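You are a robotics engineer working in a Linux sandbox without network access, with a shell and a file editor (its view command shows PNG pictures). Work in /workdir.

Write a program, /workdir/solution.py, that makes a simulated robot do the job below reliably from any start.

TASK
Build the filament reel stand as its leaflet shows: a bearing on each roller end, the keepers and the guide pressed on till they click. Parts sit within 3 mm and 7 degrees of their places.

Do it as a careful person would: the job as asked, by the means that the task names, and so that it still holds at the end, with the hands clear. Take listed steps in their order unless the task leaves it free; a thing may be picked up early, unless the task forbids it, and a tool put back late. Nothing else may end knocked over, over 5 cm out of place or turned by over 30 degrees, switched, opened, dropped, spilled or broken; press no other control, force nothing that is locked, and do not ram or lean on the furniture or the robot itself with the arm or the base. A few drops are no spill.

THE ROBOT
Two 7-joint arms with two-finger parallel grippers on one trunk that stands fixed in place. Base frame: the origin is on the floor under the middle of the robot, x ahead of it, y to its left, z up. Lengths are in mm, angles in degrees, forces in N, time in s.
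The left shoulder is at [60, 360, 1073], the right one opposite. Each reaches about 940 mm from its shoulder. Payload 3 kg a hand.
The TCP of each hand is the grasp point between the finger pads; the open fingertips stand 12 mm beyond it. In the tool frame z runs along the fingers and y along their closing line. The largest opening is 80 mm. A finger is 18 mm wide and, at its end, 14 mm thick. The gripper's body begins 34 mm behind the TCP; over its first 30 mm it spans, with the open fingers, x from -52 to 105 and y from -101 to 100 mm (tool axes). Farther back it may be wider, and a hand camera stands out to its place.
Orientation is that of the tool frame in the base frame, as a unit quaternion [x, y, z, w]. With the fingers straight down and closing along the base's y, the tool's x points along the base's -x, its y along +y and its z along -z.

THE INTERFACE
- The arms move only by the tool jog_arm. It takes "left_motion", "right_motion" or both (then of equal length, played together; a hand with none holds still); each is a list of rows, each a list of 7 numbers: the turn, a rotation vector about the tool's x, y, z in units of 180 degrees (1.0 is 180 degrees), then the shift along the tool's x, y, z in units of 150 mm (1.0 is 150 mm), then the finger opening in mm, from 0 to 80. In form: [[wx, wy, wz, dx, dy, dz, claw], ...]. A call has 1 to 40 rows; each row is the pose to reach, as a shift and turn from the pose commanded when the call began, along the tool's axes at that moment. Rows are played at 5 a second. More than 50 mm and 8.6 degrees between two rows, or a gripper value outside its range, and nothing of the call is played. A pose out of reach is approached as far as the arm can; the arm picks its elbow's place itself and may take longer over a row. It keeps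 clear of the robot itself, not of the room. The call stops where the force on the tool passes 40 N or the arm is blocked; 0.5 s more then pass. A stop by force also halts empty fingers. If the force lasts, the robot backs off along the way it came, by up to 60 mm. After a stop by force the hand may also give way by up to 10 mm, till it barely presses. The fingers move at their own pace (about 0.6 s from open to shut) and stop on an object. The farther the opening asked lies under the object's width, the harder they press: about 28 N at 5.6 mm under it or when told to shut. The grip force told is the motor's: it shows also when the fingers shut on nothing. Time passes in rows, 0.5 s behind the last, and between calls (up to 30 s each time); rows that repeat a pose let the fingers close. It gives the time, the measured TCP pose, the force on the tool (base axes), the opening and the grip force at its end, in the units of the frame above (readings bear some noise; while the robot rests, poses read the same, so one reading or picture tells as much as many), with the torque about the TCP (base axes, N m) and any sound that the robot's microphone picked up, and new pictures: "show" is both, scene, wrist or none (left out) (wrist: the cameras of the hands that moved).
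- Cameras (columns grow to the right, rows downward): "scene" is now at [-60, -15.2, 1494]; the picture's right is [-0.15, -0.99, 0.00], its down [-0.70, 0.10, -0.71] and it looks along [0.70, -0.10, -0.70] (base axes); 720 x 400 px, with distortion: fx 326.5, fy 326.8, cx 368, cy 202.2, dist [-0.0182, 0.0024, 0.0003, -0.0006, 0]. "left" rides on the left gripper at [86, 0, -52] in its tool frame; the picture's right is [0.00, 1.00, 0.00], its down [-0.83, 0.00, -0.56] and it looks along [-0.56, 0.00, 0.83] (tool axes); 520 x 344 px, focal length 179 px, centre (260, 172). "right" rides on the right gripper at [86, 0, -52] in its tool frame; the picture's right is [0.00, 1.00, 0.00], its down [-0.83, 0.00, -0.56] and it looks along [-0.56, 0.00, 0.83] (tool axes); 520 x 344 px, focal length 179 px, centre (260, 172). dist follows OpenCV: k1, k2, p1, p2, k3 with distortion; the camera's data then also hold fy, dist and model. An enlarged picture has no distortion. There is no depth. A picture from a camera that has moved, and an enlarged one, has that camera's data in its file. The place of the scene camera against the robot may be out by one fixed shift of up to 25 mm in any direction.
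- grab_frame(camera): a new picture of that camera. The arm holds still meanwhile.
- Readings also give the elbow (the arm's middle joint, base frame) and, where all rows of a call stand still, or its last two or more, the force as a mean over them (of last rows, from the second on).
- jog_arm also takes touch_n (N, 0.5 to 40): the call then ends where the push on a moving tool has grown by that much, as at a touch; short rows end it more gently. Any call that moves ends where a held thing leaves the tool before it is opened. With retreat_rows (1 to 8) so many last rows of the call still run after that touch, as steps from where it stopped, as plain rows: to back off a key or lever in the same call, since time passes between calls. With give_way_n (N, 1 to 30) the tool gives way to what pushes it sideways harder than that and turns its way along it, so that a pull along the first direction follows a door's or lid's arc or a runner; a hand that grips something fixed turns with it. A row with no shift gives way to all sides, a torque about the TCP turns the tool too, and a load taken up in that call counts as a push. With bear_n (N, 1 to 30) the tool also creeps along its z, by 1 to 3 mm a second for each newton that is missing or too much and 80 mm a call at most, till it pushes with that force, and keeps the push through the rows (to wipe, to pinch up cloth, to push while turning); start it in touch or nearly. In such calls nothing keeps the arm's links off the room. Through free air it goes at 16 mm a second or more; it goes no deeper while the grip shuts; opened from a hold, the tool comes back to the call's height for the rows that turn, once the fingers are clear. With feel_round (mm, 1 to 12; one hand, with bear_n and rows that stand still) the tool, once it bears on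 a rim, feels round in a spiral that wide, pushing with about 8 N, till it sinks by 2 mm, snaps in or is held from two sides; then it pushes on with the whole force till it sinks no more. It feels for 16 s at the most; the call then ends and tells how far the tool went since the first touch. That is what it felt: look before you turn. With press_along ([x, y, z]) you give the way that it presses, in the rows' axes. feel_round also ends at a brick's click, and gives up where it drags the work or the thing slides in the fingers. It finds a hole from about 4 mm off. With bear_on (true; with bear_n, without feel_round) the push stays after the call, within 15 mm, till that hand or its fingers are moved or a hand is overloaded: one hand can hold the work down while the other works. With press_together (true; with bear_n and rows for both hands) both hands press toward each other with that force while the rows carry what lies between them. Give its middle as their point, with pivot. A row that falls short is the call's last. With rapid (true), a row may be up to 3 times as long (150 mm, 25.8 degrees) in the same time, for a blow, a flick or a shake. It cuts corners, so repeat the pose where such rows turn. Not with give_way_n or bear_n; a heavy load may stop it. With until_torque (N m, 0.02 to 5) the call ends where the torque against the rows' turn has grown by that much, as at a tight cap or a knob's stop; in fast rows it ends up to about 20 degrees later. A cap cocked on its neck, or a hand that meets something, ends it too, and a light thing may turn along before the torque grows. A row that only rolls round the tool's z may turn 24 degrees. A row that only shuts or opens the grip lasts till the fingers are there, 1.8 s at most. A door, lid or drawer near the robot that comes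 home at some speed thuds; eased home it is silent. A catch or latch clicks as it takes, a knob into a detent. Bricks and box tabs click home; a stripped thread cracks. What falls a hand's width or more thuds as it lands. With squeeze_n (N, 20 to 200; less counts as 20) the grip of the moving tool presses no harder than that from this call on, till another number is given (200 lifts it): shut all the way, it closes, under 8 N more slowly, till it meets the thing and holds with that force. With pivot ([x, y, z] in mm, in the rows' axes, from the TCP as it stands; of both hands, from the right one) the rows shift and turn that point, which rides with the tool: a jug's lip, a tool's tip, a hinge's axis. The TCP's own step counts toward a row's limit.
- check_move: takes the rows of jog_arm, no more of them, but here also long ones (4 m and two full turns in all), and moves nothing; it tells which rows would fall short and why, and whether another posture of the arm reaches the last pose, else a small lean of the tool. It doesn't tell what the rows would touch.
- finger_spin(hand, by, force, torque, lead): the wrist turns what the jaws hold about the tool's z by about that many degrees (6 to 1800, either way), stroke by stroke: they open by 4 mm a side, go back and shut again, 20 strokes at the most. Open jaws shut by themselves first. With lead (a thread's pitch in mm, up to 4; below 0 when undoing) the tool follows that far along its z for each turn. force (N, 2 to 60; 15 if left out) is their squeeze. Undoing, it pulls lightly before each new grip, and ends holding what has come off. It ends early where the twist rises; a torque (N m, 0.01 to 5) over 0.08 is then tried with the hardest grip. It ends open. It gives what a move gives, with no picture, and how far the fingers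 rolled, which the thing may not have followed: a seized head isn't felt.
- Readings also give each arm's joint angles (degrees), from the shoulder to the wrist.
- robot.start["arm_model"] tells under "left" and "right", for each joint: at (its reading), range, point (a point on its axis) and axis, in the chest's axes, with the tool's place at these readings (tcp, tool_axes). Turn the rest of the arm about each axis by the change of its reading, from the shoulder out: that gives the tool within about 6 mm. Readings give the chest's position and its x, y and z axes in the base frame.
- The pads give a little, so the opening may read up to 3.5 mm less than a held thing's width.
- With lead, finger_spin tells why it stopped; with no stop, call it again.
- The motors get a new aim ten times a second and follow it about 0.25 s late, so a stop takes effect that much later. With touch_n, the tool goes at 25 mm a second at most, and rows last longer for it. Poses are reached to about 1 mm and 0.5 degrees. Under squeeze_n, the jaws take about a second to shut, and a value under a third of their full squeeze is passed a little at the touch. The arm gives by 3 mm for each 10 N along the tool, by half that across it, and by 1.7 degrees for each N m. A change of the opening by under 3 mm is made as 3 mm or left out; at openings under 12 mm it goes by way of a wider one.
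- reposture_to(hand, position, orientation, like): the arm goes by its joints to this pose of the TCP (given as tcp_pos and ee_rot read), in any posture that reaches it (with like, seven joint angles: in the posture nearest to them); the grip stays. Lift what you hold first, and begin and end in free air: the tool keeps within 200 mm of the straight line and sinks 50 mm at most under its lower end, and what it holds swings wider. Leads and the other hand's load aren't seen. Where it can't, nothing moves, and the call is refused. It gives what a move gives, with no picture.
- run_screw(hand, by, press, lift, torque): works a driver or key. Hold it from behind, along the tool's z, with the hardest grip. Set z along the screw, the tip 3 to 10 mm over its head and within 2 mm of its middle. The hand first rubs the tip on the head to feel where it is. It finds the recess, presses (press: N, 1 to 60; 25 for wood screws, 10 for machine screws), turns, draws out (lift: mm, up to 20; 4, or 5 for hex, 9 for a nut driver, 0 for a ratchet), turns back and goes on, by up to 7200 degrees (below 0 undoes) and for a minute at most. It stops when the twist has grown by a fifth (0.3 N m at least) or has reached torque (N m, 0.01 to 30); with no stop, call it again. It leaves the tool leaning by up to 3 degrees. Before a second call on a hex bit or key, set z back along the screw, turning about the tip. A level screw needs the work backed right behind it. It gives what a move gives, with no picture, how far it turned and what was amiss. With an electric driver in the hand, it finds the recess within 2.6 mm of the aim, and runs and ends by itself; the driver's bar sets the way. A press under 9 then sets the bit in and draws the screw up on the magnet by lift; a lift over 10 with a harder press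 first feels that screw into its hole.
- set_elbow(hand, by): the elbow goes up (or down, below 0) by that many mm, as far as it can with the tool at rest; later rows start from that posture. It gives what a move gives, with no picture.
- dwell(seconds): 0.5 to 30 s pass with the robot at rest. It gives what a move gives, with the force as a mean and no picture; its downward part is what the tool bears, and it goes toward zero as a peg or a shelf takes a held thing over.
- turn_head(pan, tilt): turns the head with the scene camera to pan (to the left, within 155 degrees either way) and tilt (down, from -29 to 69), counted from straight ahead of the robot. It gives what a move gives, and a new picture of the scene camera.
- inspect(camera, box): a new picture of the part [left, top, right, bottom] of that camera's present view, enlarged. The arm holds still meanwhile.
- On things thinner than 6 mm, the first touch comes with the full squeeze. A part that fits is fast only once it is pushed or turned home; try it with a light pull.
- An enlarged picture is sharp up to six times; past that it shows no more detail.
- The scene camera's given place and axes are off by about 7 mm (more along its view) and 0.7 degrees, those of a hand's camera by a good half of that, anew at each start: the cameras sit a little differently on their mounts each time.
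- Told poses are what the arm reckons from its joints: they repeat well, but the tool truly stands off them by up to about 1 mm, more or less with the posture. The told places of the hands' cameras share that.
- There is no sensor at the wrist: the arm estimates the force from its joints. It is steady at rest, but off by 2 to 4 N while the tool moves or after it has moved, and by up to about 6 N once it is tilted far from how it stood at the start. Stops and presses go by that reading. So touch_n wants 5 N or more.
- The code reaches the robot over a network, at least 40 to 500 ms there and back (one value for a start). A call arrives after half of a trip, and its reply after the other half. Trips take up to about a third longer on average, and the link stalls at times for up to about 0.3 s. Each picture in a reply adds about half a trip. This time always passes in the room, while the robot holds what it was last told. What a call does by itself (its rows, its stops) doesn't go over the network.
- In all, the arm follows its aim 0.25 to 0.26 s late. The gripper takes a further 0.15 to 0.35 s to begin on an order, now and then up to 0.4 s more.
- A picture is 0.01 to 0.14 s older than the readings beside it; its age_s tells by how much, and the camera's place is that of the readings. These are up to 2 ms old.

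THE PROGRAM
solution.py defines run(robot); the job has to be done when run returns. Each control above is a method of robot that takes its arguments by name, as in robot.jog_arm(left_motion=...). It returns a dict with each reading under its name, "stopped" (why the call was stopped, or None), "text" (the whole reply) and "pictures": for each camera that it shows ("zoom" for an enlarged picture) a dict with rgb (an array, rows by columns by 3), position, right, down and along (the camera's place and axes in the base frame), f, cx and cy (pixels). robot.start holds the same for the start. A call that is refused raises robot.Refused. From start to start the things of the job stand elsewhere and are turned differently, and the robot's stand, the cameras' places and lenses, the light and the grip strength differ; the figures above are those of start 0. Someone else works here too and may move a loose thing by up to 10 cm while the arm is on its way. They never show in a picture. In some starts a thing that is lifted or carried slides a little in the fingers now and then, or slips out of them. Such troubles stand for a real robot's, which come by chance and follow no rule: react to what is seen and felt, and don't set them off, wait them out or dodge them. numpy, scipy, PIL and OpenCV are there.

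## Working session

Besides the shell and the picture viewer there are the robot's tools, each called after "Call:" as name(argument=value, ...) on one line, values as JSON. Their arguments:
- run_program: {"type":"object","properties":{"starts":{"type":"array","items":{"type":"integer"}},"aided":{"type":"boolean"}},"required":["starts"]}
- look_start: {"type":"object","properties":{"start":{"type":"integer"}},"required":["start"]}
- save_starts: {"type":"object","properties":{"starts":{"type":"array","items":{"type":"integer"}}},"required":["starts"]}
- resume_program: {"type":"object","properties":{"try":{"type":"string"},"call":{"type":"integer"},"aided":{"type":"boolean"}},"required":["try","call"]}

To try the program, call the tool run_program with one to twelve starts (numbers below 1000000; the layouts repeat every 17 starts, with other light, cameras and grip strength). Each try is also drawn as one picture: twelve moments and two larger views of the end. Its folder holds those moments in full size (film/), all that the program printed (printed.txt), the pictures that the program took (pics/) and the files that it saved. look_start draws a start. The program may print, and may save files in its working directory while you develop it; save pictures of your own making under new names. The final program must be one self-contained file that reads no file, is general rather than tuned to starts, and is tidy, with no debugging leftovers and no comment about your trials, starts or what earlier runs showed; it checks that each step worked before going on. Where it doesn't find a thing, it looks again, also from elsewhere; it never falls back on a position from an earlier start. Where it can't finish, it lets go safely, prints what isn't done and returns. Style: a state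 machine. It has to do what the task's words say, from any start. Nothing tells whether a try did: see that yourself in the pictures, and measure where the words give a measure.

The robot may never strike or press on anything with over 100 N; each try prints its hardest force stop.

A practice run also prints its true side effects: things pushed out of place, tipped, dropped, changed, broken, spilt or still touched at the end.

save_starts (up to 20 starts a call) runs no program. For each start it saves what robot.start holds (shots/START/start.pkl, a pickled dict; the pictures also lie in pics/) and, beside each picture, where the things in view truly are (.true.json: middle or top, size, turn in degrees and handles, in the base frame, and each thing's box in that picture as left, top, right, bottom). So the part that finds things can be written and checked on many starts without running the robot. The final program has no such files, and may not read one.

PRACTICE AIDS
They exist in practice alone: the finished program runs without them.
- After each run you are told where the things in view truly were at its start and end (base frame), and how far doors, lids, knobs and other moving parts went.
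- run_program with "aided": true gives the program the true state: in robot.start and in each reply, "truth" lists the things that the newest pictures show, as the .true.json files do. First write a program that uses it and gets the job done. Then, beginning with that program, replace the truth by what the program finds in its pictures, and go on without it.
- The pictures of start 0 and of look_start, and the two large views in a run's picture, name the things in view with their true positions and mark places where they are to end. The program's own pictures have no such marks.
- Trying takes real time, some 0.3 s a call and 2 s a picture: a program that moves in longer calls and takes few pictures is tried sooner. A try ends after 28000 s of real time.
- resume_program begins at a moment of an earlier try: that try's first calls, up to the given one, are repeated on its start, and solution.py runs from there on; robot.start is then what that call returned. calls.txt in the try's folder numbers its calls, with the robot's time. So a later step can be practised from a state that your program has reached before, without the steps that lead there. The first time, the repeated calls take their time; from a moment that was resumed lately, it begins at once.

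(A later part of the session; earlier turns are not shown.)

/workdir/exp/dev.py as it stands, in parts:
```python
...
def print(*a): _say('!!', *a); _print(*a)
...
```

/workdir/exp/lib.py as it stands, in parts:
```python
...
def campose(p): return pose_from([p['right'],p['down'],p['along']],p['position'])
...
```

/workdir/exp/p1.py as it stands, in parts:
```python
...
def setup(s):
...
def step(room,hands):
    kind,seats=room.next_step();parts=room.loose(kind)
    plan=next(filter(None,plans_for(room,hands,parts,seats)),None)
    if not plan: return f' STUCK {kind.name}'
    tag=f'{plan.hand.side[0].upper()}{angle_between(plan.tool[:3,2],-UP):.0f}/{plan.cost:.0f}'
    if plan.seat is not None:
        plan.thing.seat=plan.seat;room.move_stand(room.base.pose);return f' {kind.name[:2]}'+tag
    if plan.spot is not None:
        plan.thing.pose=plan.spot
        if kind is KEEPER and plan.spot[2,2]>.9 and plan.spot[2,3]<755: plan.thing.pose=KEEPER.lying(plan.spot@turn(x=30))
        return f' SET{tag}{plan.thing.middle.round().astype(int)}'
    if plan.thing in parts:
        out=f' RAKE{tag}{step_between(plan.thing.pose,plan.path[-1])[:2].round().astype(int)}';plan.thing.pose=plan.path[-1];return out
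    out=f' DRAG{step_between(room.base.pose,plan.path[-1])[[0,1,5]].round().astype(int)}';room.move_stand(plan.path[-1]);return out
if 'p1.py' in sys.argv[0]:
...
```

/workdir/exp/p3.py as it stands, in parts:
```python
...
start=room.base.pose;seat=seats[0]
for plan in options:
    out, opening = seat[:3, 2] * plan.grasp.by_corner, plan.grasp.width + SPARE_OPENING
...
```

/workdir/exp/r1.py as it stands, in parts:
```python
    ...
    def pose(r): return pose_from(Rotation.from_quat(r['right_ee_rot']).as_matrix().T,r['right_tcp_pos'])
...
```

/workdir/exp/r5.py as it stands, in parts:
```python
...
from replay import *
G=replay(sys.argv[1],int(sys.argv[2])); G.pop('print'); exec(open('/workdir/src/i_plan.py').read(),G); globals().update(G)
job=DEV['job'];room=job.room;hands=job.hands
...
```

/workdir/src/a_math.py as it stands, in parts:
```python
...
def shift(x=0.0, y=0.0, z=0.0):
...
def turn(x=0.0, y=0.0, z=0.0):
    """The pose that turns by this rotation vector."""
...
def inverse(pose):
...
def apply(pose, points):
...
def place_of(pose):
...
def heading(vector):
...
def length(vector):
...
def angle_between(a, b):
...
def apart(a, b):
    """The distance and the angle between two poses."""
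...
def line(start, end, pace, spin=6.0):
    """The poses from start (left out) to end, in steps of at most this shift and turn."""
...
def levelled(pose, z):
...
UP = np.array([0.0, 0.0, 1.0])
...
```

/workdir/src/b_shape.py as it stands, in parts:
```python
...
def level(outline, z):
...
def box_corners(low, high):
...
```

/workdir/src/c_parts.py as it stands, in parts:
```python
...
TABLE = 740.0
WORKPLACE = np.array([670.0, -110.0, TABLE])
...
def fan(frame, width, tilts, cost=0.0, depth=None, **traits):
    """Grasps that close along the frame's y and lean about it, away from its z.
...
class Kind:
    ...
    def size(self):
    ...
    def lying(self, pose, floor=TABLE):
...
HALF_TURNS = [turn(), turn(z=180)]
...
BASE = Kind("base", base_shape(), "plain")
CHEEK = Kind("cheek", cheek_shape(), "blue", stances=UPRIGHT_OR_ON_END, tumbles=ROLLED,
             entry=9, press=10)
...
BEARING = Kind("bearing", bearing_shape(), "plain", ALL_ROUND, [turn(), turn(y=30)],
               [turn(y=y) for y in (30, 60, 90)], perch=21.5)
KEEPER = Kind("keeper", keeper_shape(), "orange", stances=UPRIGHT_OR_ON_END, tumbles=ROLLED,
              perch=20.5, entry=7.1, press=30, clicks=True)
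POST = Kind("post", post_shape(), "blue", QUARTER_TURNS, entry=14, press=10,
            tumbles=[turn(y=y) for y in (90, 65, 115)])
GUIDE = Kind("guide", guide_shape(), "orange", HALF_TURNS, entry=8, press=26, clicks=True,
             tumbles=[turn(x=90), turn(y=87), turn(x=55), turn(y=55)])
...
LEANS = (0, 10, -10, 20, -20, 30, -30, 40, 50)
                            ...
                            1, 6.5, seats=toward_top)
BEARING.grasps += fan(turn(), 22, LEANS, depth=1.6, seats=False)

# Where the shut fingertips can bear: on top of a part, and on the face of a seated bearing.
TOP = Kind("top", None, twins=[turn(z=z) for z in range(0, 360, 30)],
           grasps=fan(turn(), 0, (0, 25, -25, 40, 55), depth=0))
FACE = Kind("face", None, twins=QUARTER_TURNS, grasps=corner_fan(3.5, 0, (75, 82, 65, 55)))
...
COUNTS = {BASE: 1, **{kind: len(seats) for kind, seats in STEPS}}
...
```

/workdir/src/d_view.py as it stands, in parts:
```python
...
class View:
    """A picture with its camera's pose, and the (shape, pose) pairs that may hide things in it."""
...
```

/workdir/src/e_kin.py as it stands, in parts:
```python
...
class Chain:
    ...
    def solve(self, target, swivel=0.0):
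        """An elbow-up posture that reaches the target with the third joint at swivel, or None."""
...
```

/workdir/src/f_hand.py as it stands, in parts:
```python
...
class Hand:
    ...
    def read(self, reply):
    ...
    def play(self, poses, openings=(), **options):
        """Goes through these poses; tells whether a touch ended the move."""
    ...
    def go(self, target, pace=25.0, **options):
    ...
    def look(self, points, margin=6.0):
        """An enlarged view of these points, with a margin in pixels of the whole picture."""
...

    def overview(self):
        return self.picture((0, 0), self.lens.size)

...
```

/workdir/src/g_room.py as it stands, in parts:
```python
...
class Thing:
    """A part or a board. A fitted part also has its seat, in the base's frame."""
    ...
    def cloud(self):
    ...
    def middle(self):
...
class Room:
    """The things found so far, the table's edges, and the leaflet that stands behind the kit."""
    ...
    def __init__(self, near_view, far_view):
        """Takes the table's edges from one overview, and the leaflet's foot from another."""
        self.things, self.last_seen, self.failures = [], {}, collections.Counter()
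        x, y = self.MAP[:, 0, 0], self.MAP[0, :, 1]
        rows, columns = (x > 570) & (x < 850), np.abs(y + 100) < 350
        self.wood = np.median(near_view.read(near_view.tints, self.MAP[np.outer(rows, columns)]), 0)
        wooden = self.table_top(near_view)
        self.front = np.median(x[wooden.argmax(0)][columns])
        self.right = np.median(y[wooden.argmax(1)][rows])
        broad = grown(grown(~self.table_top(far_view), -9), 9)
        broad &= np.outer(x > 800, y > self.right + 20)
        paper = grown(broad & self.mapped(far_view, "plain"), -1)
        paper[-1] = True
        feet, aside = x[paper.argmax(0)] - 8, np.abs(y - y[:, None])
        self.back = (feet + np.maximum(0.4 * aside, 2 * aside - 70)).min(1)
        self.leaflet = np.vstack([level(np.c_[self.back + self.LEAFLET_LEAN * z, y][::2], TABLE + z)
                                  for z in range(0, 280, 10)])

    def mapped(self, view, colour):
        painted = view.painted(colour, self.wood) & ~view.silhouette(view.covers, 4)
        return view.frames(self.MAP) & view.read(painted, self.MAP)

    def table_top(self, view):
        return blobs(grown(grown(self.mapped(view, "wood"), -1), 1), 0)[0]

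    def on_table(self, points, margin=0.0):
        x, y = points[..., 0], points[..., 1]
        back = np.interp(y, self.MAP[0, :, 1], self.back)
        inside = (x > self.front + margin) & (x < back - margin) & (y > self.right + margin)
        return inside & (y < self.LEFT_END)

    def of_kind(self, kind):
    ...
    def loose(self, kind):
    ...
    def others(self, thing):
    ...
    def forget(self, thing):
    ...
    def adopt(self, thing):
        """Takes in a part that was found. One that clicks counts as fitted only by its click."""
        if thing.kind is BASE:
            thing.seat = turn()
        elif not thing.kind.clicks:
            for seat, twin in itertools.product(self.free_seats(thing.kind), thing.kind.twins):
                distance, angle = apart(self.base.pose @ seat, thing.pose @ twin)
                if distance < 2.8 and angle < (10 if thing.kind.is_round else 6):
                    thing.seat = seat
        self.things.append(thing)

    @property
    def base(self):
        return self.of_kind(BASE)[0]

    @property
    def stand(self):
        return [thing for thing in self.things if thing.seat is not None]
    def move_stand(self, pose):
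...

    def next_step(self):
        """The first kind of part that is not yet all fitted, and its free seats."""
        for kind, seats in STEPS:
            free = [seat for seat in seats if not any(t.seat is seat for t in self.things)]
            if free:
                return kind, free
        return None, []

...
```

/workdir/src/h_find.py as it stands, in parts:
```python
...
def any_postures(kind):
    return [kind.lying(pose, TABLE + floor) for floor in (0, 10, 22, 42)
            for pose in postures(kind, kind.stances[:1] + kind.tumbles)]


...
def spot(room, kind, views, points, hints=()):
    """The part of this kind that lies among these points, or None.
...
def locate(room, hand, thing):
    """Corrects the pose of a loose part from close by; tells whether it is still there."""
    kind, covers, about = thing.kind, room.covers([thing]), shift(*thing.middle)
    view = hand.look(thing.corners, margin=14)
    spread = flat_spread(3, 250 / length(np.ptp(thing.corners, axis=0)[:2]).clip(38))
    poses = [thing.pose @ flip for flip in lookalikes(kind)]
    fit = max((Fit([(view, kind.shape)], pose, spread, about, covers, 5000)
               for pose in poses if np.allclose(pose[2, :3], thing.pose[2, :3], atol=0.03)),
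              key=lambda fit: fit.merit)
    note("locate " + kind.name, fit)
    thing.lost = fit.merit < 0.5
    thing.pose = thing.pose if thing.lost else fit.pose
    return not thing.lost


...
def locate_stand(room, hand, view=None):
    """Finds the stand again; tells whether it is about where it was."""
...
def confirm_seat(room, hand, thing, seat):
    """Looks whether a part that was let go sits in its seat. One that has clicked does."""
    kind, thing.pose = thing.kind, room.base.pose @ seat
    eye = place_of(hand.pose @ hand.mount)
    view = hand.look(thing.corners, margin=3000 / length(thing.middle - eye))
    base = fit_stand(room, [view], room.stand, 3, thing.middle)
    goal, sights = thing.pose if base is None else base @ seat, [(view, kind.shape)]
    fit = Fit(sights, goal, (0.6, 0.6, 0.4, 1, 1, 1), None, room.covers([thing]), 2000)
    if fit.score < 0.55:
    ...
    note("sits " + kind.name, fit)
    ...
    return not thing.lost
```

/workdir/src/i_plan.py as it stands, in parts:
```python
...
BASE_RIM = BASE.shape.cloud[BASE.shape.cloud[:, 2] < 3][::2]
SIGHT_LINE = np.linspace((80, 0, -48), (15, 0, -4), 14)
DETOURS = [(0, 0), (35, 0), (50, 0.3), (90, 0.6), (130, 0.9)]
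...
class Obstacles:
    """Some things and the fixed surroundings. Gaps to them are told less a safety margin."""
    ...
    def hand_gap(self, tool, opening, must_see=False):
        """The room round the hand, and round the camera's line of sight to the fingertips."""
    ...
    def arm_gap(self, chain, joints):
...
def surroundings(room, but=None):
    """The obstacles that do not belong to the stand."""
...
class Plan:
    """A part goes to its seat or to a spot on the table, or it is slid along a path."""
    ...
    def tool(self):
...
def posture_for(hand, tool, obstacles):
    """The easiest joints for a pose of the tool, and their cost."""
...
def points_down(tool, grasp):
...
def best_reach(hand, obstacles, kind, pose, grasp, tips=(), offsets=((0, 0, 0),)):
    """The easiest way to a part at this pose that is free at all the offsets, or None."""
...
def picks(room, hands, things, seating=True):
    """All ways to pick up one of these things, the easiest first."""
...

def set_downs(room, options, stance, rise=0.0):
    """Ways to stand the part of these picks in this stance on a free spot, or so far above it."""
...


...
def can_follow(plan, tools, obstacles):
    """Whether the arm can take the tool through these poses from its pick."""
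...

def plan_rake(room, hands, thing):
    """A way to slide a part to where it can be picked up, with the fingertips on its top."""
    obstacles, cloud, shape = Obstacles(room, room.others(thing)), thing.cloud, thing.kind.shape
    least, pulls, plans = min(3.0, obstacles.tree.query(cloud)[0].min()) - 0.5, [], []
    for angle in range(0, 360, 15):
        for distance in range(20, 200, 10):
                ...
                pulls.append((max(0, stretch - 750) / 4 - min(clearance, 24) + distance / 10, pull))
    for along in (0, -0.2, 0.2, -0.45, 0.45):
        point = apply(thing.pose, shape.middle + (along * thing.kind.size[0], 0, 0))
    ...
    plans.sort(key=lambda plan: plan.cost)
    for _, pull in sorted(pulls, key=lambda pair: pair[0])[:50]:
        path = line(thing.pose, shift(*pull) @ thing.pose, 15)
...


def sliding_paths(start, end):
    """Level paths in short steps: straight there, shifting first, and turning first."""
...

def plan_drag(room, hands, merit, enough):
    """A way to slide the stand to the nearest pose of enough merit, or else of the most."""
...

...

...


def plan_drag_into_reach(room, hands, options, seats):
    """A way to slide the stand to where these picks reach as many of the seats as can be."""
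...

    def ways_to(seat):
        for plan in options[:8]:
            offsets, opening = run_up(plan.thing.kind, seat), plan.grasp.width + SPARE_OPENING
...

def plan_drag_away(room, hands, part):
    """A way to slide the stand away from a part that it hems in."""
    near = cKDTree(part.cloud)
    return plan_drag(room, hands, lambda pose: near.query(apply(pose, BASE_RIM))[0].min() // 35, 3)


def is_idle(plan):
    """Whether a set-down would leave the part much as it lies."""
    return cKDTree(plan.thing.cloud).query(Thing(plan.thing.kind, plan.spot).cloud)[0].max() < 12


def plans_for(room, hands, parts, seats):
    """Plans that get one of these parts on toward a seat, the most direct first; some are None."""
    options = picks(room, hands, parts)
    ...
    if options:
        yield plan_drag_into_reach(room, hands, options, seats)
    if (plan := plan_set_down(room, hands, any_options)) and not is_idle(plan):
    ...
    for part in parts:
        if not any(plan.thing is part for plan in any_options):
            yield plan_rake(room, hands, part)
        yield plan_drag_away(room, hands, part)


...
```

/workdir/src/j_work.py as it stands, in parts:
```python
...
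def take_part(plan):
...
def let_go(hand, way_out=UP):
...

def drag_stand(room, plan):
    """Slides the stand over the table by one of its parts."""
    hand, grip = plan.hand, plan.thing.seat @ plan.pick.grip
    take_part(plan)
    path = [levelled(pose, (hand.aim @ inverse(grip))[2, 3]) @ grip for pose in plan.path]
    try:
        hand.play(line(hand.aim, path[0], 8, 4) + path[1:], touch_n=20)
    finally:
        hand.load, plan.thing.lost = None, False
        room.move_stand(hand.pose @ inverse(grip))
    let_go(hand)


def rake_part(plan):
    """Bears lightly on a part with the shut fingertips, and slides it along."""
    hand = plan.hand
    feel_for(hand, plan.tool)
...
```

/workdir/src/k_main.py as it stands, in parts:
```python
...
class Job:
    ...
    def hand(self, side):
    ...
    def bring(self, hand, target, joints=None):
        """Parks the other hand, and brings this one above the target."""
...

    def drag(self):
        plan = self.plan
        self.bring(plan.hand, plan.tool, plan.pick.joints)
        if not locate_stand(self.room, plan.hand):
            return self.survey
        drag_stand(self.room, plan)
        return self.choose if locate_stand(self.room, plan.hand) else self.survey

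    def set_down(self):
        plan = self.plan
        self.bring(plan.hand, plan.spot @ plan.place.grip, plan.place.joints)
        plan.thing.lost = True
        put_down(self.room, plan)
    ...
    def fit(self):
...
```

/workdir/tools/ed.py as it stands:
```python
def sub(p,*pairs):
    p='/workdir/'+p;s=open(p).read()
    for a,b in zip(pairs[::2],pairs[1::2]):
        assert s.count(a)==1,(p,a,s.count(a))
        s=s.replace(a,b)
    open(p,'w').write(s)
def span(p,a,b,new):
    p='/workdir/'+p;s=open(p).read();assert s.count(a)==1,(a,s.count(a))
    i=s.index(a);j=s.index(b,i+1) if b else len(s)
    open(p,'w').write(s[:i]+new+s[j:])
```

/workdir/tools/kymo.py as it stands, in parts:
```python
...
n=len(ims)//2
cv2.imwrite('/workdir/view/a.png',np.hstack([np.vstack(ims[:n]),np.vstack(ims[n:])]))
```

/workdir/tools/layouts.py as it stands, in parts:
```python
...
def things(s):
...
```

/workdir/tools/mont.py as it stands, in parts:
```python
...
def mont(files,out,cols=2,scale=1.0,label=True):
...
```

```bash
cd /workdir; python - <<'E'
import sys; sys.path.insert(0,'tools')
from ed import *
sub('src/f_hand.py','''    def overview(self):''','''    def look_at(self, thing):
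        """An enlarged view of a thing with about a finger's width round it."""
        distance = length(thing.middle - place_of(self.pose @ self.mount))
        return self.look(thing.corners, margin=20 * self.lens.focal / distance)

    def overview(self):''')
sub('src/h_find.py','''    view = hand.look(thing.corners, margin=14)
    spread''','''    view = hand.look_at(thing)
    spread''','thing.lost = fit.merit < 0.5','thing.lost = fit.merit < (0.42 if kind is BEARING else 0.5)',
'''    eye = place_of(hand.pose @ hand.mount)
    view = hand.look(thing.corners, margin=3000 / length(thing.middle - eye))
''','''    view = hand.look_at(thing)
''')
sub('src/g_room.py','''        self.back = (feet + np.maximum(0.4 * aside, 2 * aside - 70)).min(1)
        self.leaflet = np.vstack([level(np.c_[self.back + self.LEAFLET_LEAN * z, y][::2], TABLE + z)
                                  for z in range(0, 280, 10)])
''','''        self.back = (feet + np.maximum(0.4 * aside, 2 * aside - 70)).min(1)

    @property
    def leaflet(self):
        foot = level(np.c_[self.back, self.MAP[0, :, 1]][::2], TABLE)
        return np.vstack([foot + (self.LEAFLET_LEAN * z, 0, z) for z in range(0, 280, 10)])

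    def before_leaflet(self, points):
        return np.interp(points[..., 1], self.MAP[0, :, 1], self.back) - points[..., 0]
''','''        back = np.interp(y, self.MAP[0, :, 1], self.back)
        inside = (x > self.front + margin) & (x < back - margin) & (y > self.right + margin)
        return inside & (y < self.LEFT_END)
''','''        inside = (x > self.front + margin) & (y > self.right + margin) & (y < self.LEFT_END)
        return inside & (self.before_leaflet(points) > margin)
''','''        self.things.append(thing)
''','''        self.things.append(thing)
        self.make_room_for(thing)

    def make_room_for(self, thing):
        """The leaflet's foot is known only roughly, but it cannot lie before a part's far side."""
        foot = thing.cloud[thing.cloud[:, 2] < TABLE + 5]
        self.back = self.back - max(-12, self.before_leaflet(foot).min(initial=2) - 2)
''')
E
python - <<'E'
import pickle
r=pickle.load(open('/workdir/exp/rooms.pkl','rb'));print({k:list(v) for k,v in r.items()}.keys(),list(r[12]))
E
cat > exp/p4.py <<'E'
exec(open('/workdir/exp/p1.py').read())
def case(s,pose,n=3,kind=BEARING):
    room,hands=setup(s)
    while room.next_step()[0] is not kind or len(room.loose(kind))>COUNTS[kind]-n: step(room,hands)
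    th=room.loose(kind)[0];room.forget(th);th=Thing(kind,pose(room) if callable(pose) else pose);b=room.back.min();room.adopt(th)
    out=f'{s} {th.middle.round()} back+{room.back.min()-b:.0f}:';t0=time.time()
    for it in range(6):
        if room.next_step()[0] is not kind: break
        out+=step(room,hands)
        if 'STUCK' in out: break
    print(out,f'{time.time()-t0:.0f}s',flush=True);return room,hands,th
if 'p4.py' in sys.argv[0]:
    case(12,shift(876,-7,743.4))
    for t in (40,48,58): case(10,shift(747,81,750)@turn(z=4)@turn(x=t))
E
python exp/p4.py
```

```text
dict_keys([1, 2, 3, 4, 6, 7, 8, 9, 10, 11, 12, 13, 14, 15, 16]) ['front', 'right', 'back', 'leaflet']
12 [876.  -7. 743.] back+10: DRAG[  0 -36 -30] STUCK bearing 8s
10 [747.  81. 750.] back+0: SETL0/5[670   5 743] DRAG[ 13  12 -42] DRAG[   0  -36 -165] beL50/8 18s
10 [747.  81. 750.] back+0: SETR38/6[670   5 743] DRAG[ 13  12 -42] DRAG[   0  -36 -165] beL50/8 17s
10 [747.  81. 750.] back+0: SETR38/6[670   5 743] DRAG[ 13  12 -42] DRAG[   0  -36 -165] beL50/8 17s
```

```bash
cd /workdir; cat > /tmp/c.py <<'E'
exec(open('/workdir/exp/p4.py').read())
room,hands,th=case(12,shift(876,-7,743.4))
print(np.c_[room.MAP[0,:,1],room.back][120:175:4].T)
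ob=Obstacles(room,room.others(th))
for g in BEARING.grasps:
    rows=[]
    for tw in BEARING.twins:
        T=th.pose@tw@g.pose
        if points_down(T,g):
            gap=ob.hand_gap(T,33);gs=ob.hand_gap(T,33,True)
            rows.append((round(gap,1),round(gs,1),round(heading(T[:3,2])),[round(posture_for(h,T,ob)[1],1) for h in hands]))
    print(round(angle_between(g.pose[:3,2],-UP)),[tuple(map(float,r[:3]))+tuple(map(float,r[3])) for r in sorted(rows,reverse=True)[:3]])
E
python /tmp/c.py; python - <<'E'
import sys,glob
sys.path.insert(0,'/workdir/tools')
from mont import mont
f=[f'/workdir/runs/048_start146/pics/{n}_zoom.png' for n in (348,352,354,356,358,362,364,368)]
mont(f,'/workdir/view/b.png',4,0.62,True)
E
```

```text
12 [876.  -7. 743.] back+10: DRAG[  0 -36 -30] STUCK bearing 8s
[[-160.   -140.   -120.   -100.    -80.    -60.    -40.    -20.      0.     20.     40.     60.     80.    100.  ]
 [ 912.06  912.06  912.06  912.06  907.06  905.06  897.06  889.06  887.06  894.06  889.06  891.06  892.06  892.06]]
55 [(-20.2, -20.2, 180.0, inf, inf), (-20.2, -20.2, 165.0, inf, inf), (-20.2, -20.2, 150.0, inf, inf)]
50 [(2.6, 2.6, 15.0, inf, inf), (2.6, 2.6, 0.0, inf, inf), (2.6, 2.6, -15.0, inf, inf)]
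60 [(-42.8, -42.8, 180.0, inf, inf), (-42.8, -42.8, 165.0, inf, inf), (-42.8, -42.8, 150.0, inf, inf)]
0 [(-3.5, -3.5, 120.0, inf, inf), (-3.5, -3.5, 105.0, inf, inf), (-3.5, -3.5, 90.0, inf, inf)]
10 [(-3.5, -3.5, 180.0, inf, inf), (-3.5, -3.5, 165.0, inf, inf), (-3.5, -3.5, 150.0, inf, inf)]
10 [(-3.5, -3.3, 180.0, inf, inf), (-3.5, -3.5, 120.0, inf, inf), (-3.5, -3.5, 105.0, inf, inf)]
20 [(-3.5, -3.1, 45.0, inf, inf), (-3.5, -3.5, 180.0, inf, inf), (-3.5, -3.5, 165.0, inf, inf)]
20 [(-3.5, -2.3, 180.0, inf, inf), (-3.5, -2.8, -165.0, inf, inf), (-3.5, -3.1, 165.0, inf, inf)]
30 [(-3.5, -3.5, 180.0, inf, inf), (-3.5, -3.5, 165.0, inf, inf), (-3.5, -3.5, 150.0, inf, inf)]
30 [(3.4, 3.4, 0.0, inf, inf), (-0.7, -0.7, -15.0, inf, inf), (-1.0, -1.0, 30.0, inf, inf)]
40 [(-1.0, -1.0, 30.0, inf, inf), (-3.5, -3.5, 180.0, inf, inf), (-3.5, -3.5, 165.0, inf, inf)]
50 [(-5.5, -5.5, 180.0, inf, inf), (-5.5, -5.5, 165.0, inf, inf), (-5.5, -5.5, 150.0, inf, inf)]
```

View /workdir/view/b.png

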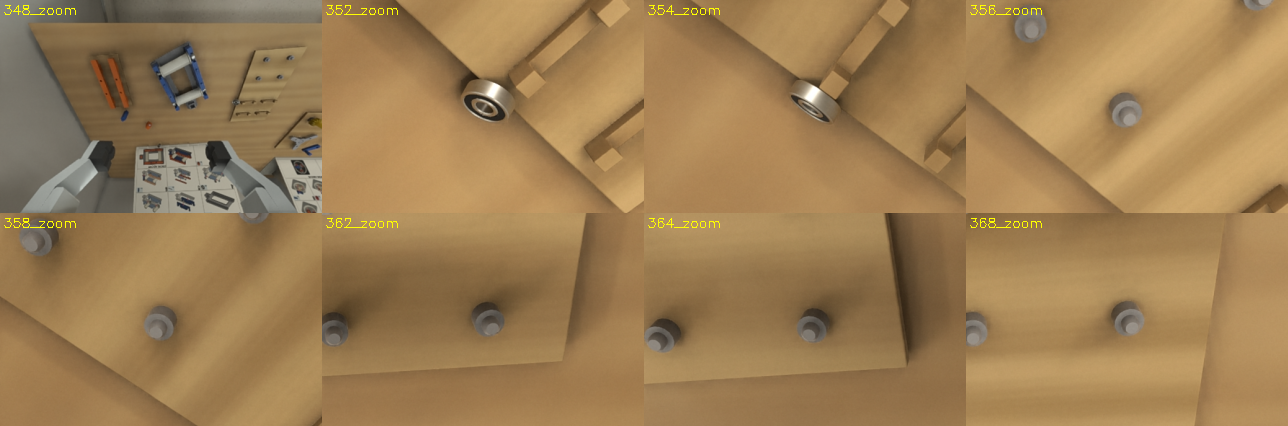

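```bash
cd /workdir; python - <<'E'
import sys; sys.path.insert(0,'tools')
from ed import *
sub('src/c_parts.py','(0, 25, -25, 40, 55), depth=0','(0, 25, -25, 40, 50, 57), depth=0')
span('src/i_plan.py','    for along in (0, -0.2, 0.2, -0.45, 0.45):','    for _, pull in sorted(pulls','''    plans = touches(hands, obstacles, thing)
''')
sub('src/i_plan.py','''def plan_rake(room, hands, thing):
    """A way to slide a part to where it can be picked up, with the fingertips on its top."""
    obstacles, cloud, shape = Obstacles(room, room.others(thing)), thing.cloud, thing.kind.shape
    least, pulls, plans = min(3.0, obstacles.tree.query(cloud)[0].min()) - 0.5, [], []
''','''def touches(hands, obstacles, thing):
    """All ways to have the shut fingertips on a part's top, along it or near its front."""
    cloud, middle, plans = thing.cloud, thing.middle, []
    points = [(middle + along * thing.kind.size[0] * thing.pose[:3, 0], 3 * abs(along))
              for along in (0, -0.2, 0.2, -0.45, 0.45)]
    for point, cost in points + [(cloud[cloud[:, 0].argmin()], 3)]:
        top = shift(*point[:2], cloud[length((cloud - point)[:, :2]) < 12, 2].max())
        for hand, grasp in itertools.product(hands, TOP.grasps):
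            if pick := best_reach(hand, obstacles, TOP, top, grasp):
                pick.grip, pick.cost = inverse(thing.pose) @ top @ pick.grip, pick.cost + cost
                plans.append(Plan(hand, thing, grasp, pick))
    return sorted(plans, key=lambda plan: plan.cost)


def plan_rake(room, hands, thing):
    """A way to slide a part to where it can be picked up, with the fingertips on its top."""
    obstacles, cloud = Obstacles(room, room.others(thing)), thing.cloud
    least, pulls = min(3.0, obstacles.tree.query(cloud)[0].min()) - 0.5, []
''')
E
cat runs/048_start146/pics/352_zoom.json | tr -d ' \n'; echo
cat > /tmp/c.py <<'E'
exec(open('/workdir/exp/p4.py').read())
case(12,shift(876,-7,743.4))
room,hands=setup(10)
while len(room.stand)<8: step(room,hands)
for t in room.loose(BEARING): room.forget(t)
def V(n):
    p=json.load(open(f'/workdir/runs/048_start146/pics/{n}_zoom.json'));p=p.get('camera',p) if isinstance(p.get('camera'),dict) else p
    p['rgb']=cv2.imread(f'/workdir/runs/048_start146/pics/{n}_zoom.png')[...,::-1].copy();return View(p,campose(p))
vs=[V(352),V(354)];o=V(348)
room.wood=Room(o,o).wood
def note(tag,*a): print(tag,*[(round(x.score,2),x.pose[2,:3],x.pose[:3,3]) if isinstance(x,Fit) else np.round(x,2) for x in a])
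th=spot(room,BEARING,vs,box_corners((735,70,740),(760,92,770)))
if th: case(10,th.pose)
E
python /tmp/c.py
```

```text
{"position":[608.2,116.2,1012.9],"right":[0.7034,0.7108,-0.0007],"down":[0.5869,-0.5802,0.5648],"along":[0.4011,-0.3976,-0.8253],"f":1059.6,"cx":-9.9,"cy":338.1,"age_s":0.051}
12 [876.  -7. 743.] back+10: DRAG[  0 -36 -30] STUCK bearing 9s
~spot bearing (0.8, array([-0.77,  0.01,  0.64]), array([744.16,  84.  , 757.27])) 0.58 0.9
~spot bearing (0.69, array([-0.77,  0.13,  0.63]), array([743.43,  84.33, 758.39])) 0.62 0.89
~spot bearing (0.38, array([-0.95,  0.05, -0.29]), array([743.19,  81.7 , 765.96])) 0.62 0.39
~spot bearing (0.25, array([-0.98, -0.02, -0.21]), array([740.21,  80.78, 759.1 ])) 0.41 0.48
~spot bearing (0.78, array([-0.77, -0.02,  0.63]), array([744.07,  84.06, 757.44])) 0.6 0.9
~spot bearing (0.55, array([-0.77,  0.18,  0.62]), array([744.75,  82.42, 753.99])) 0.61 0.86
~spot bearing (0.79, array([-0.75,  0.14,  0.64]), array([744.09,  84.04, 757.4 ])) 0.61 0.9
~spot bearing (0.26, array([-0.96,  0.08, -0.27]), array([744.25,  85.74, 750.52])) 0.44 0.83
~spot bearing (0.79, array([-0.75,  0.18,  0.64]), array([744.18,  84.  , 757.25])) 0.61 0.9
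spot bearing 1.55 0.79 [744.09  84.04 757.4 ] [-0.75  0.14  0.64]
10 [744.  84. 757.] back+0: SETR40/5[670   5 743] DRAG[ 13  12 -42] DRAG[   0  -36 -165] beL50/8 16s
```

```bash
cd /workdir; cat > /tmp/c.py <<'E'
exec(open('/workdir/exp/p4.py').read())
room,hands,th=case(12,shift(876,-7,743.4))
ob=Obstacles(room,room.others(th));print(len(touches(hands,ob,th)))
for x in (876,866):
  for lean in (40,50,54):
    for yaw in (0,15,30):
        T=shift(x,-7,746.8)@turn(z=yaw)@fan(turn(),0,[lean],depth=0)[0].pose
        if T[0,2]<0: T=shift(x,-7,746.8)@turn(z=yaw+180)@fan(turn(),0,[lean],depth=0)[0].pose
        q=hands[0].chain.solve(T,0)
        print(x,lean,yaw,round(ob.hand_gap(T,11),1),q,q is not None and round(ob.arm_gap(hands[0].chain,q)))
E
python /tmp/c.py & cat > /tmp/d.py <<'E'
exec(open('/workdir/exp/p4.py').read())
room,hands=setup(10)
while len(room.stand)<8: step(room,hands)
th=room.loose(BEARING)[0];out=''
for dy in (-1,0,1,2,3,4):
  for dz in (0,-1.5):
    th.pose=shift(747,81+dy,750+dz)@turn(z=4)@turn(x=50)
    out+=f' {dy},{dz}:{len(picks(room,hands,[th],False))}'
print(out)
E
python /tmp/d.py; wait
```

```text
 -1,0:9 -1,-1.5:9 0,0:9 0,-1.5:7 1,0:5 1,-1.5:6 2,0:5 2,-1.5:2 3,0:1 3,-1.5:1 4,0:1 4,-1.5:1
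12 [876.  -7. 743.] back+10: DRAG[  0 -36 -30] STUCK bearing 7s
0
876 40 0 -0.0 None False
876 40 15 -1.0 None False
876 40 30 -0.5 None False
876 50 0 1.6 None False
876 50 15 -0.4 [  21.46   92.05    0.     30.71  -33.71    8.91 -142.47] -43
876 50 30 -1.0 [  25.29   91.85    0.     31.69   28.93    7.5  -211.77] -43
876 54 0 -3.8 None False
876 54 15 -3.8 None False
876 54 30 -3.8 None False
866 40 0 6.8 [  24.15   85.9     0.     35.17  -36.62   26.14 -127.35] -9
866 40 15 5.7 [  22.98   83.19    0.     42.88  -20.03   15.09 -154.49] -11
866 40 30 6.4 [  24.29   83.04    0.     43.53   15.37   14.06 -199.34] -10
866 50 0 1.8 [  22.86   84.51    0.     38.8   -63.28   19.44 -102.95] -22
866 50 15 5.2 [  20.39   85.75    0.     40.71  -48.24    5.52 -128.44] -30
866 50 30 3.6 [  26.95   85.83    0.     41.61   42.04    3.51 -223.96] -30
866 54 0 -3.8 [ 22.66  84.91   0.    38.05 -74.37  18.87 -92.7 ] -17
866 54 15 -3.8 [  19.48   88.4     0.     35.77  -61.97    4.09 -115.47] -39
866 54 30 -3.8 [ 28.06  88.9    0.    36.06  56.16   1.91 122.7 ] -43
```

```bash
cd /workdir; python - <<'E'
import sys; sys.path.insert(0,'tools')
from ed import *
sub('src/h_find.py','(0, 10, 22, 42)','(0, 10, 22, 42, 52)')
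sub('src/c_parts.py','''BEARING.grasps += fan(turn(), 22, LEANS, depth=1.6, seats=False)
''','''for depth in (1.6, -0.6):
    BEARING.grasps += fan(turn(), 22, LEANS, 1.6 - depth, depth, seats=False)

# Grasps by which one end of the stand can be raised.
for half_turn in HALF_TURNS:
    BASE.grasps += fan(shift(111, 0, 7.9) @ half_turn, 38, LEANS, depth=5.5, seats=False)
''')
span('src/i_plan.py','def plan_drag(room, hands, merit, enough):','def plan_drag_into_reach','''def raised_paths(start, end, part):
    """Paths on which the stand, raised by its tab, passes over a part in its window."""
    def is_clear(pose):
        x, y, z = apply(inverse(pose @ RAISED), part.cloud).T
        return ((z < 0) | (x < -92) | (np.abs(y) > 66)).all()

    backed = next(filter(is_clear, [start @ shift(-back) for back in range(0, 100, 8)]), start)
    for path in sliding_paths(backed, end):
        if all(map(is_clear, path)):
            yield (line(start, start @ RAISED, 8, 1.5)
                   + [pose @ RAISED for pose in line(start, backed, 8) + path]
                   + line(end @ RAISED, end, 8, 1))


def handles_of(room, hands, raising):
    """The ways to take hold of the stand: by its tab to raise it, else by its topmost parts."""
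    if raising:
        return [plan for plan in picks(room, hands, [room.base], False) if not plan.grasp.seats]
    topmost = next(parts for kind in (KEEPER, CHEEK, BASE)
                   if (parts := [part for part in room.stand if part.kind is kind]))
    return [plan for plan in picks(room, hands, topmost) if abs(plan.tool[2, 1]) < 0.1][:30]


def plan_drag(room, hands, merit, enough, over=None):
    """A way to slide the stand to the nearest pose of enough merit, or else of the most."""
    start, around = levelled(room.base.pose, TABLE), surroundings(room)
    beside, handles = surroundings(room, over), handles_of(room, hands, raising=bool(over))

    def clearance(pose):
        return beside.clearance(apply(pose, BASE_RIM), -10)

    goals = [shift(x, y, TABLE) @ turn(z=yaw) for x in range(588, 790, 22)
             for y in range(-330, 140, 18) for yaw in range(0, 360, 15)]
    goals.sort(key=lambda goal: np.dot(apart(start, goal), (0.01, 0.006)) + 2 * abs(goal[1, 0])
               + length(place_of(goal) - WORKPLACE) / 100)
    least, best, most = min(7, clearance(start) - 1), None, merit(start)
    for goal in goals:
        if most < enough and clearance(goal) > 12 and (count := merit(goal)) > most:
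            paths = raised_paths(start, goal, over) if over else sliding_paths(start, goal)
            paths = [path for path in paths if min(map(clearance, path)) > least]
            for path, plan in itertools.product(paths, handles):
                if can_follow(plan, path[::-2][::-1] @ plan.thing.seat @ plan.pick.grip, around):
                    best, most = replace(plan, path=path), count
                    break
    return best


''')
span('src/i_plan.py','def plan_drag_away','def is_idle','''def plan_drag_away(room, hands, part):
    """A way to slide the stand away from a part that it hems in, or off one in its window."""
    def distance(pose):
        return near.query(apply(pose, BASE_RIM))[0].min()

    near = cKDTree(part.cloud)
    x, y, _ = np.abs(apply(inverse(room.base.pose), part.middle))
    if x < 62 and y < 24 and part.cloud[:, 2].min() < TABLE + 4:
        return plan_drag(room, hands, lambda pose: distance(pose) // 22, 2, over=part)
    return plan_drag(room, hands, lambda pose: distance(pose) // 35, 3)


''')
sub('src/i_plan.py','''SIGHT_LINE =''','''RAISED = shift(-82) @ turn(y=-13) @ shift(82)
SIGHT_LINE =''')
span('src/j_work.py','def drag_stand','def rake_part','''def drag_stand(room, plan):
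    """Slides the stand over the table by one of its parts."""
    hand = plan.hand
    take_part(plan)
    grip = inverse(levelled(room.base.pose, TABLE)) @ hand.aim
    path = [pose @ grip for pose in plan.path]
    try:
        if hand.play(line(hand.aim, path[0], 8, 4) + path[1:], touch_n=20):
            hand.go(levelled(hand.aim @ inverse(grip), TABLE) @ grip, 4)
    finally:
        hand.load, plan.thing.lost = None, False
        room.move_stand(levelled(hand.pose @ inverse(grip), TABLE))
    let_go(hand)


''')
E
cat > /tmp/c.py <<'E'
exec(open('/workdir/exp/p4.py').read().replace("'p4.py' in","'p9.py' in"))
rng=np.random.default_rng(int(sys.argv[1]))
for s in map(int,sys.argv[1:]):
    x=rng.uniform(-1,1)
    case(s,lambda r:BEARING.lying(r.base.pose@shift(48*x,rng.uniform(-12,12))),3)
    case(s,lambda r:POST.lying(r.base.pose@shift(30*x,rng.uniform(-12,12))@turn(z=8)@turn(y=90)@shift(z=-27)),0,POST)
    case(s,lambda r:GUIDE.lying(r.base.pose@shift(40*x,rng.uniform(-6,6))@turn(z=30)@turn(x=90)@shift(z=-14)),0,GUIDE)
E
(timeout 560 python /tmp/c.py 1 5 9 13 > /tmp/o1 2>&1 & timeout 560 python /tmp/c.py 2 7 15 14 >/tmp/o2 2>&1; wait; cat /tmp/o1 /tmp/o2 | sed -E 's/ +/ /g')
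```

```text
1 [677. -85. 743.] back+0: DRAG[ 0 -108 0] DRAG[-44 36 -15] beR50/6 10s
1 [ 677. -105. 747.] back+0: DRAG[ -22 -126 0] STUCK post 10s
1 [677. -91. 749.] back+0: RAKER0/1[-19 -5] STUCK guide 9s
5 [ 614. -188. 743.] back+0: DRAG[ 22 -126 0] DRAG[-22 36 0] beR50/6 10s
5 [ 621. -178. 747.] back+0: DRAG[ -22 -126 0] RAKER0/0[ 8 29] SETR20/8[ 670 -170 767] poR0/0 10s
5 [ 617. -187. 749.] back+0: STUCK guide 11s
9 [693. -67. 743.] back+0: STUCK bearing 8s
9 [695. -84. 747.] back+0: DRAG[ -22 -126 -15] STUCK post 13s
9 [694. -79. 749.] back+0: DRAG[ 22 -126 0] guL40/6 5s
13 [694. -62. 743.] back+0: DRAG[ 88 -108 0] DRAG[ 0 36 0] beR50/6 15s
13 [685. -53. 747.] back+0: DRAG[ 22 -126 -15] DRAG[ 22 -54 0] poL30/5 10s
13 [689. -56. 749.] back+0: DRAG[ 22 -126 -15] guL40/6 4s
2 [ 685. -125. 743.] back+0: DRAG[ -39 -137 -73] DRAG[88 18 15] beR50/6 10s
2 [ 662. -106. 747.] back+0: DRAG[110 72 -75] SETR0/2[ 670 -170 747] SETR30/5[ 670 -120 767] poR10/1 9s
2 [ 657. -119. 749.] back+0: STUCK guide 7s
7 [642. -91. 743.] back+0: DRAG[ 22 -126 0] beL50/5 6s
7 [ 638. -103. 747.] back+0: DRAG[ 0 -126 0] DRAG[132 18 30] SETR40/6[630 -70 747] SETR20/6[ 670 -120 767] poR20/2 17s
7 [ 640. -101. 749.] back+0: RAKER0/1[-19 5] STUCK guide 12s
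15 [ 725. -130. 743.] back+0: DRAG[ -5 -133 5] beR50/8 6s
15 [ 712. -151. 747.] back+0: DRAG[ 44 126 0] RAKER0/0[-29 8] SETR40/6[ 670 -145 747] poL30/6 9s
15 [ 716. -146. 749.] back+0: DRAG[ 66 126 0] SETR30/5[ 670 -195 749] guR40/5 5s
14 [ 682. -136. 743.] back+0: DRAG[ 0 126 0] DRAG[ 0 -18 30] beR50/7 12s
14 [ 680. -130. 747.] back+0: DRAG[ 22 126 0] STUCK post 11s
14 [ 681. -134. 749.] back+0: DRAG[ 22 126 0] SETR20/4[ 670 -145 749] guR40/6 5s
```

```bash
cd /workdir; cat >> exp/p4.py <<'E'
def draw(room,th=None,name=''):
    im=np.full((420,640,3),255,np.uint8)
    def px(p): return np.c_[(250-p[:,1])*0.85,(980-p[:,0])*0.85].astype(int)
    for t in room.things:
        for x,y in px(t.cloud): cv2.circle(im,(int(x),int(y)),1,(0,0,255) if t is th else (200,80,0) if t.seat is not None else (90,90,90),-1)
    for x,y in px(room.leaflet[:128]): cv2.circle(im,(int(x),int(y)),2,(0,160,0),-1)
    cv2.line(im,(0,int((980-room.front)*.85)),(640,int((980-room.front)*.85)),(0,160,0));cv2.putText(im,name,(3,16),0,.6,(0,0,0))
    return im
E
cat > /tmp/c.py <<'E'
exec(open('/workdir/exp/p4.py').read().replace("'p4.py' in","'p9.py' in"))
ims=[]
def go(*a):
    room,hands,th=case(*a);ims.append(draw(room,th,str(a[0])+th.kind.name));print('  handles',len(handles_of(room,hands,True)),len(handles_of(room,hands,False)),'picks',len(picks(room,hands,[th],False)),'touch',len(touches(hands,Obstacles(room,room.others(th)),th)))
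go(1,lambda r:POST.lying(r.base.pose@shift(0,10)@turn(z=8)@turn(y=90)@shift(z=-27)),0,POST)
go(9,lambda r:POST.lying(r.base.pose@shift(-15,8)@turn(z=8)@turn(y=90)@shift(z=-27)),0,POST)
go(9,lambda r:shift(693,-67,743.4),3)
for s in (1,2,5): go(s,lambda r:GUIDE.lying(r.base.pose@shift(20,0)@turn(z=30)@turn(x=90)@shift(z=-14)),0,GUIDE)
mont(ims,'/workdir/view/a.png',3,.66)
E
python /tmp/c.py | sed -E 's/ +/ /g'
```

```text
1 [676. -86. 747.] back+0: DRAG[ -22 -108 0] DRAG[ 0 -36 0] RAKER0/0[17 10] SETR20/8[ 670 -120 767] poR0/0 16s
 handles 0 30 picks 30 touch 36
9 [713. -86. 747.] back+0: DRAG[-66 -90 135] RAKER0/0[21 21] SETR10/4[670 -20 747] SETL20/6[690 -70 767] poR0/0 12s
 handles 0 30 picks 38 touch 51
9 [693. -67. 743.] back+0: STUCK bearing 8s
 handles 0 30 picks 0 touch 6
1 [696. -96. 749.] back+0: STUCK guide 8s
 handles 0 30 picks 0 touch 12
2 [ 696. -114. 749.] back+0: STUCK guide 7s
 handles 0 30 picks 0 touch 7
5 [ 652. -186. 749.] back+0: STUCK guide 10s
 handles 0 30 picks 0 touch 6
```

View /workdir/view/a.png

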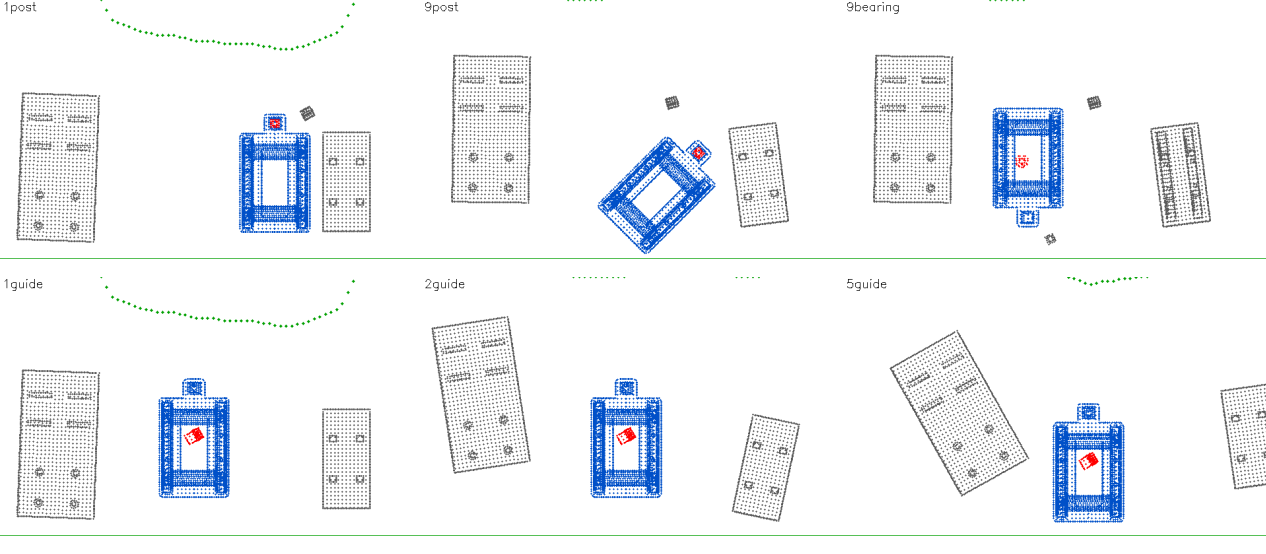

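```bash
cd /workdir; python - <<'E'
import sys; sys.path.insert(0,'tools')
from ed import *
sub('src/g_room.py','''    def next_step(self):''','''    def is_in_window(self, thing):
        """Whether a loose part lies on the table within the opening of the base."""
        x, y, _ = np.abs(apply(inverse(self.base.pose), thing.middle))
        return thing.seat is None and x < 62 and y < 26 and thing.cloud[:, 2].min() < TABLE + 4

    def next_step(self):''')
sub('src/i_plan.py','for plan in options[:8]:','for plan in options:','yield plan_drag_into_reach(room, hands, options, seats)','yield plan_drag_into_reach(room, hands, options[:8], seats)',
'''        if not any(plan.thing is part for plan in any_options):
            yield plan_rake(room, hands, part)
        yield plan_drag_away(room, hands, part)
''','''        if room.is_in_window(part):
            yield plan_uncover(room, hands, part)
        if not any(plan.thing is part for plan in any_options):
            yield plan_rake(room, hands, part)
        if not room.is_in_window(part):
            yield plan_drag(room, hands, distance_from(part, 35), 3)
''',
'''        return [plan for plan in picks(room, hands, [room.base], False) if not plan.grasp.seats]
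''','''        return [plan for plan in picks(room, hands, [room.base], False) if plan.grasp in TAB_GRASPS]
''')
span('src/i_plan.py','def plan_drag_away','def is_idle','''def distance_from(part, step):
    """A merit for poses of the stand: by how many steps it keeps off this part."""
    near = cKDTree(part.cloud)
    return lambda pose: near.query(apply(pose, BASE_RIM))[0].min() // step


def plan_uncover(room, hands, part):
    """A way to get the stand off a part in its window, or first to where it can be raised."""
    by_tab = [Plan(hand, room.base, grasp, None) for hand in hands for grasp in TAB_GRASPS]
    return (plan_drag(room, hands, distance_from(part, 22), 2, over=part)
            or plan_drag_into_reach(room, hands, by_tab, [turn()]))


''')
sub('src/c_parts.py','''for half_turn in HALF_TURNS:
    BASE.grasps += fan(shift(111, 0, 7.9) @ half_turn, 38, LEANS, depth=5.5, seats=False)
''','''TAB_GRASPS = [grasp for half_turn in HALF_TURNS
              for grasp in fan(shift(111, 0, 7.9) @ half_turn, 38, LEANS, depth=5.5, seats=False)]
BASE.grasps += TAB_GRASPS
''')
span('src/k_main.py','    def drag(self):','    def set_down','''    def drag(self):
        room, plan = self.room, self.plan
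        self.bring(plan.hand, plan.tool, plan.pick.joints)
        if not locate_stand(room, plan.hand):
            return self.survey
        caught = list(filter(room.is_in_window, room.things))
        for part in caught:
            part.lost = True
        drag_stand(room, plan)
        return self.choose if locate_stand(room, plan.hand) and not caught else self.survey

''')
sub('exp/p1.py','''room.move_stand(plan.path[-1]);return out''','''caught=[t for t in room.things if room.is_in_window(t)]
    if plan.grasp in TAB_GRASPS: out=out.replace('DRAG','LIFT')
    else:
        for t in caught: t.pose=plan.path[-1]@inverse(room.base.pose)@t.pose
    room.move_stand(plan.path[-1]);return out''')
E
cat > exp/p5.py <<'E'
exec(open('/workdir/exp/p4.py').read().replace("'p4.py' in","'p9.py' in"))
rng=np.random.default_rng(int(sys.argv[1]))
def go(*a):
    room,hands,th=case(*a)
    if th.seat is None: cv2.imwrite(f'/tmp/stuck_{a[0]}{th.kind.name}.png',draw(room,th,str(a[0])+th.kind.name));print('  handles',len(handles_of(room,hands,True)),'picks',len(picks(room,hands,[th],False)),len(picks(room,hands,[th])),'touch',len(touches(hands,Obstacles(room,room.others(th)),th)))
for s in map(int,sys.argv[1:]):
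    x=rng.uniform(-1,1)
    go(s,lambda r:BEARING.lying(r.base.pose@shift(48*x,rng.uniform(-12,12))),3)
    go(s,lambda r:POST.lying(r.base.pose@shift(30*x,rng.uniform(-12,12))@turn(z=8)@turn(y=90)@shift(z=-27)),0,POST)
    go(s,lambda r:GUIDE.lying(r.base.pose@shift(40*x,rng.uniform(-6,6))@turn(z=30)@turn(x=90)@shift(z=-14)),0,GUIDE)
E
sed -i 's/for it in range(6)/for it in range(9)/' exp/p4.py; rm -f /tmp/stuck_*
(timeout 560 python exp/p5.py 1 5 9 13 > /tmp/o1 2>&1 & timeout 560 python exp/p5.py 2 7 15 14 >/tmp/o2 2>&1; wait; cat /tmp/o1 /tmp/o2 | sed -E 's/ +/ /g; s/back.0://'); python tools/mont.py view/a.png 3 .66 /tmp/stuck_*
```

```text
1 [677. -85. 743.]  LIFT[ 0 -108 0] DRAG[-44 36 -15] beR50/6 11s
1 [ 677. -105. 747.]  LIFT[ -22 -126 0] STUCK post 9s
 handles 4 picks 0 0 touch 72
1 [677. -91. 749.]  RAKER0/1[-19 -5] STUCK guide 30s
 handles 0 picks 0 0 touch 10
5 [ 614. -188. 743.]  LIFT[ 22 -126 0] DRAG[-22 36 0] beR50/6 11s
5 [ 621. -178. 747.]  LIFT[ -22 -126 0] RAKER0/0[ 8 29] SETR20/8[ 670 -170 767] poR0/0 10s
5 [ 617. -187. 749.]  STUCK guide 24s
 handles 0 picks 0 0 touch 13
9 [693. -67. 743.]  DRAG[22 18 15] LIFT[ -66 -144 -15] DRAG[22 36 0] beL50/5 21s
9 [695. -84. 747.]  LIFT[ -22 -126 -15] STUCK post 10s
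 handles 18 picks 0 0 touch 72
9 [694. -79. 749.]  LIFT[ 22 -126 0] guL40/6 1s
13 [694. -62. 743.]  LIFT[ 88 -108 0] DRAG[ 0 36 0] beR50/6 14s
13 [685. -53. 747.]  LIFT[ 22 -126 -15] DRAG[ 22 -54 0] poL30/5 9s
13 [689. -56. 749.]  LIFT[ 22 -126 -15] guL40/6 1s
2 [ 685. -125. 743.]  LIFT[ -39 -137 -73] DRAG[88 18 15] beR50/6 11s
2 [ 662. -106. 747.]  LIFT[110 72 -75] SETR0/2[ 670 -170 747] SETR30/5[ 670 -120 767] poR10/1 9s
2 [ 657. -119. 749.]  STUCK guide 14s
 handles 0 picks 0 0 touch 8
7 [642. -91. 743.]  LIFT[ 22 -126 0] beL50/5 5s
7 [ 638. -103. 747.]  LIFT[ 0 -126 0] DRAG[132 18 30] SETR40/6[630 -70 747] SETR20/6[ 670 -120 767] poR20/2 16s
7 [ 640. -101. 749.]  RAKER0/1[-19 5] DRAG[ 0 -18 -60] LIFT[110 54 -15] guR40/8 27s
15 [ 725. -130. 743.]  LIFT[ -5 -133 5] beR50/8 5s
15 [ 712. -151. 747.]  LIFT[ 44 126 0] RAKER0/0[-29 8] SETR40/6[ 670 -145 747] poL30/6 8s
15 [ 716. -146. 749.]  LIFT[ 66 126 0] SETR30/5[ 670 -195 749] guR40/5 2s
14 [ 682. -136. 743.]  LIFT[ 0 126 0] DRAG[ 0 -18 30] beR50/7 11s
14 [ 680. -130. 747.]  LIFT[ 22 126 0] STUCK post 10s
 handles 18 picks 0 0 touch 47
14 [ 681. -134. 749.]  LIFT[ 22 126 0] SETR20/4[ 670 -145 749] guR40/6 2s
```

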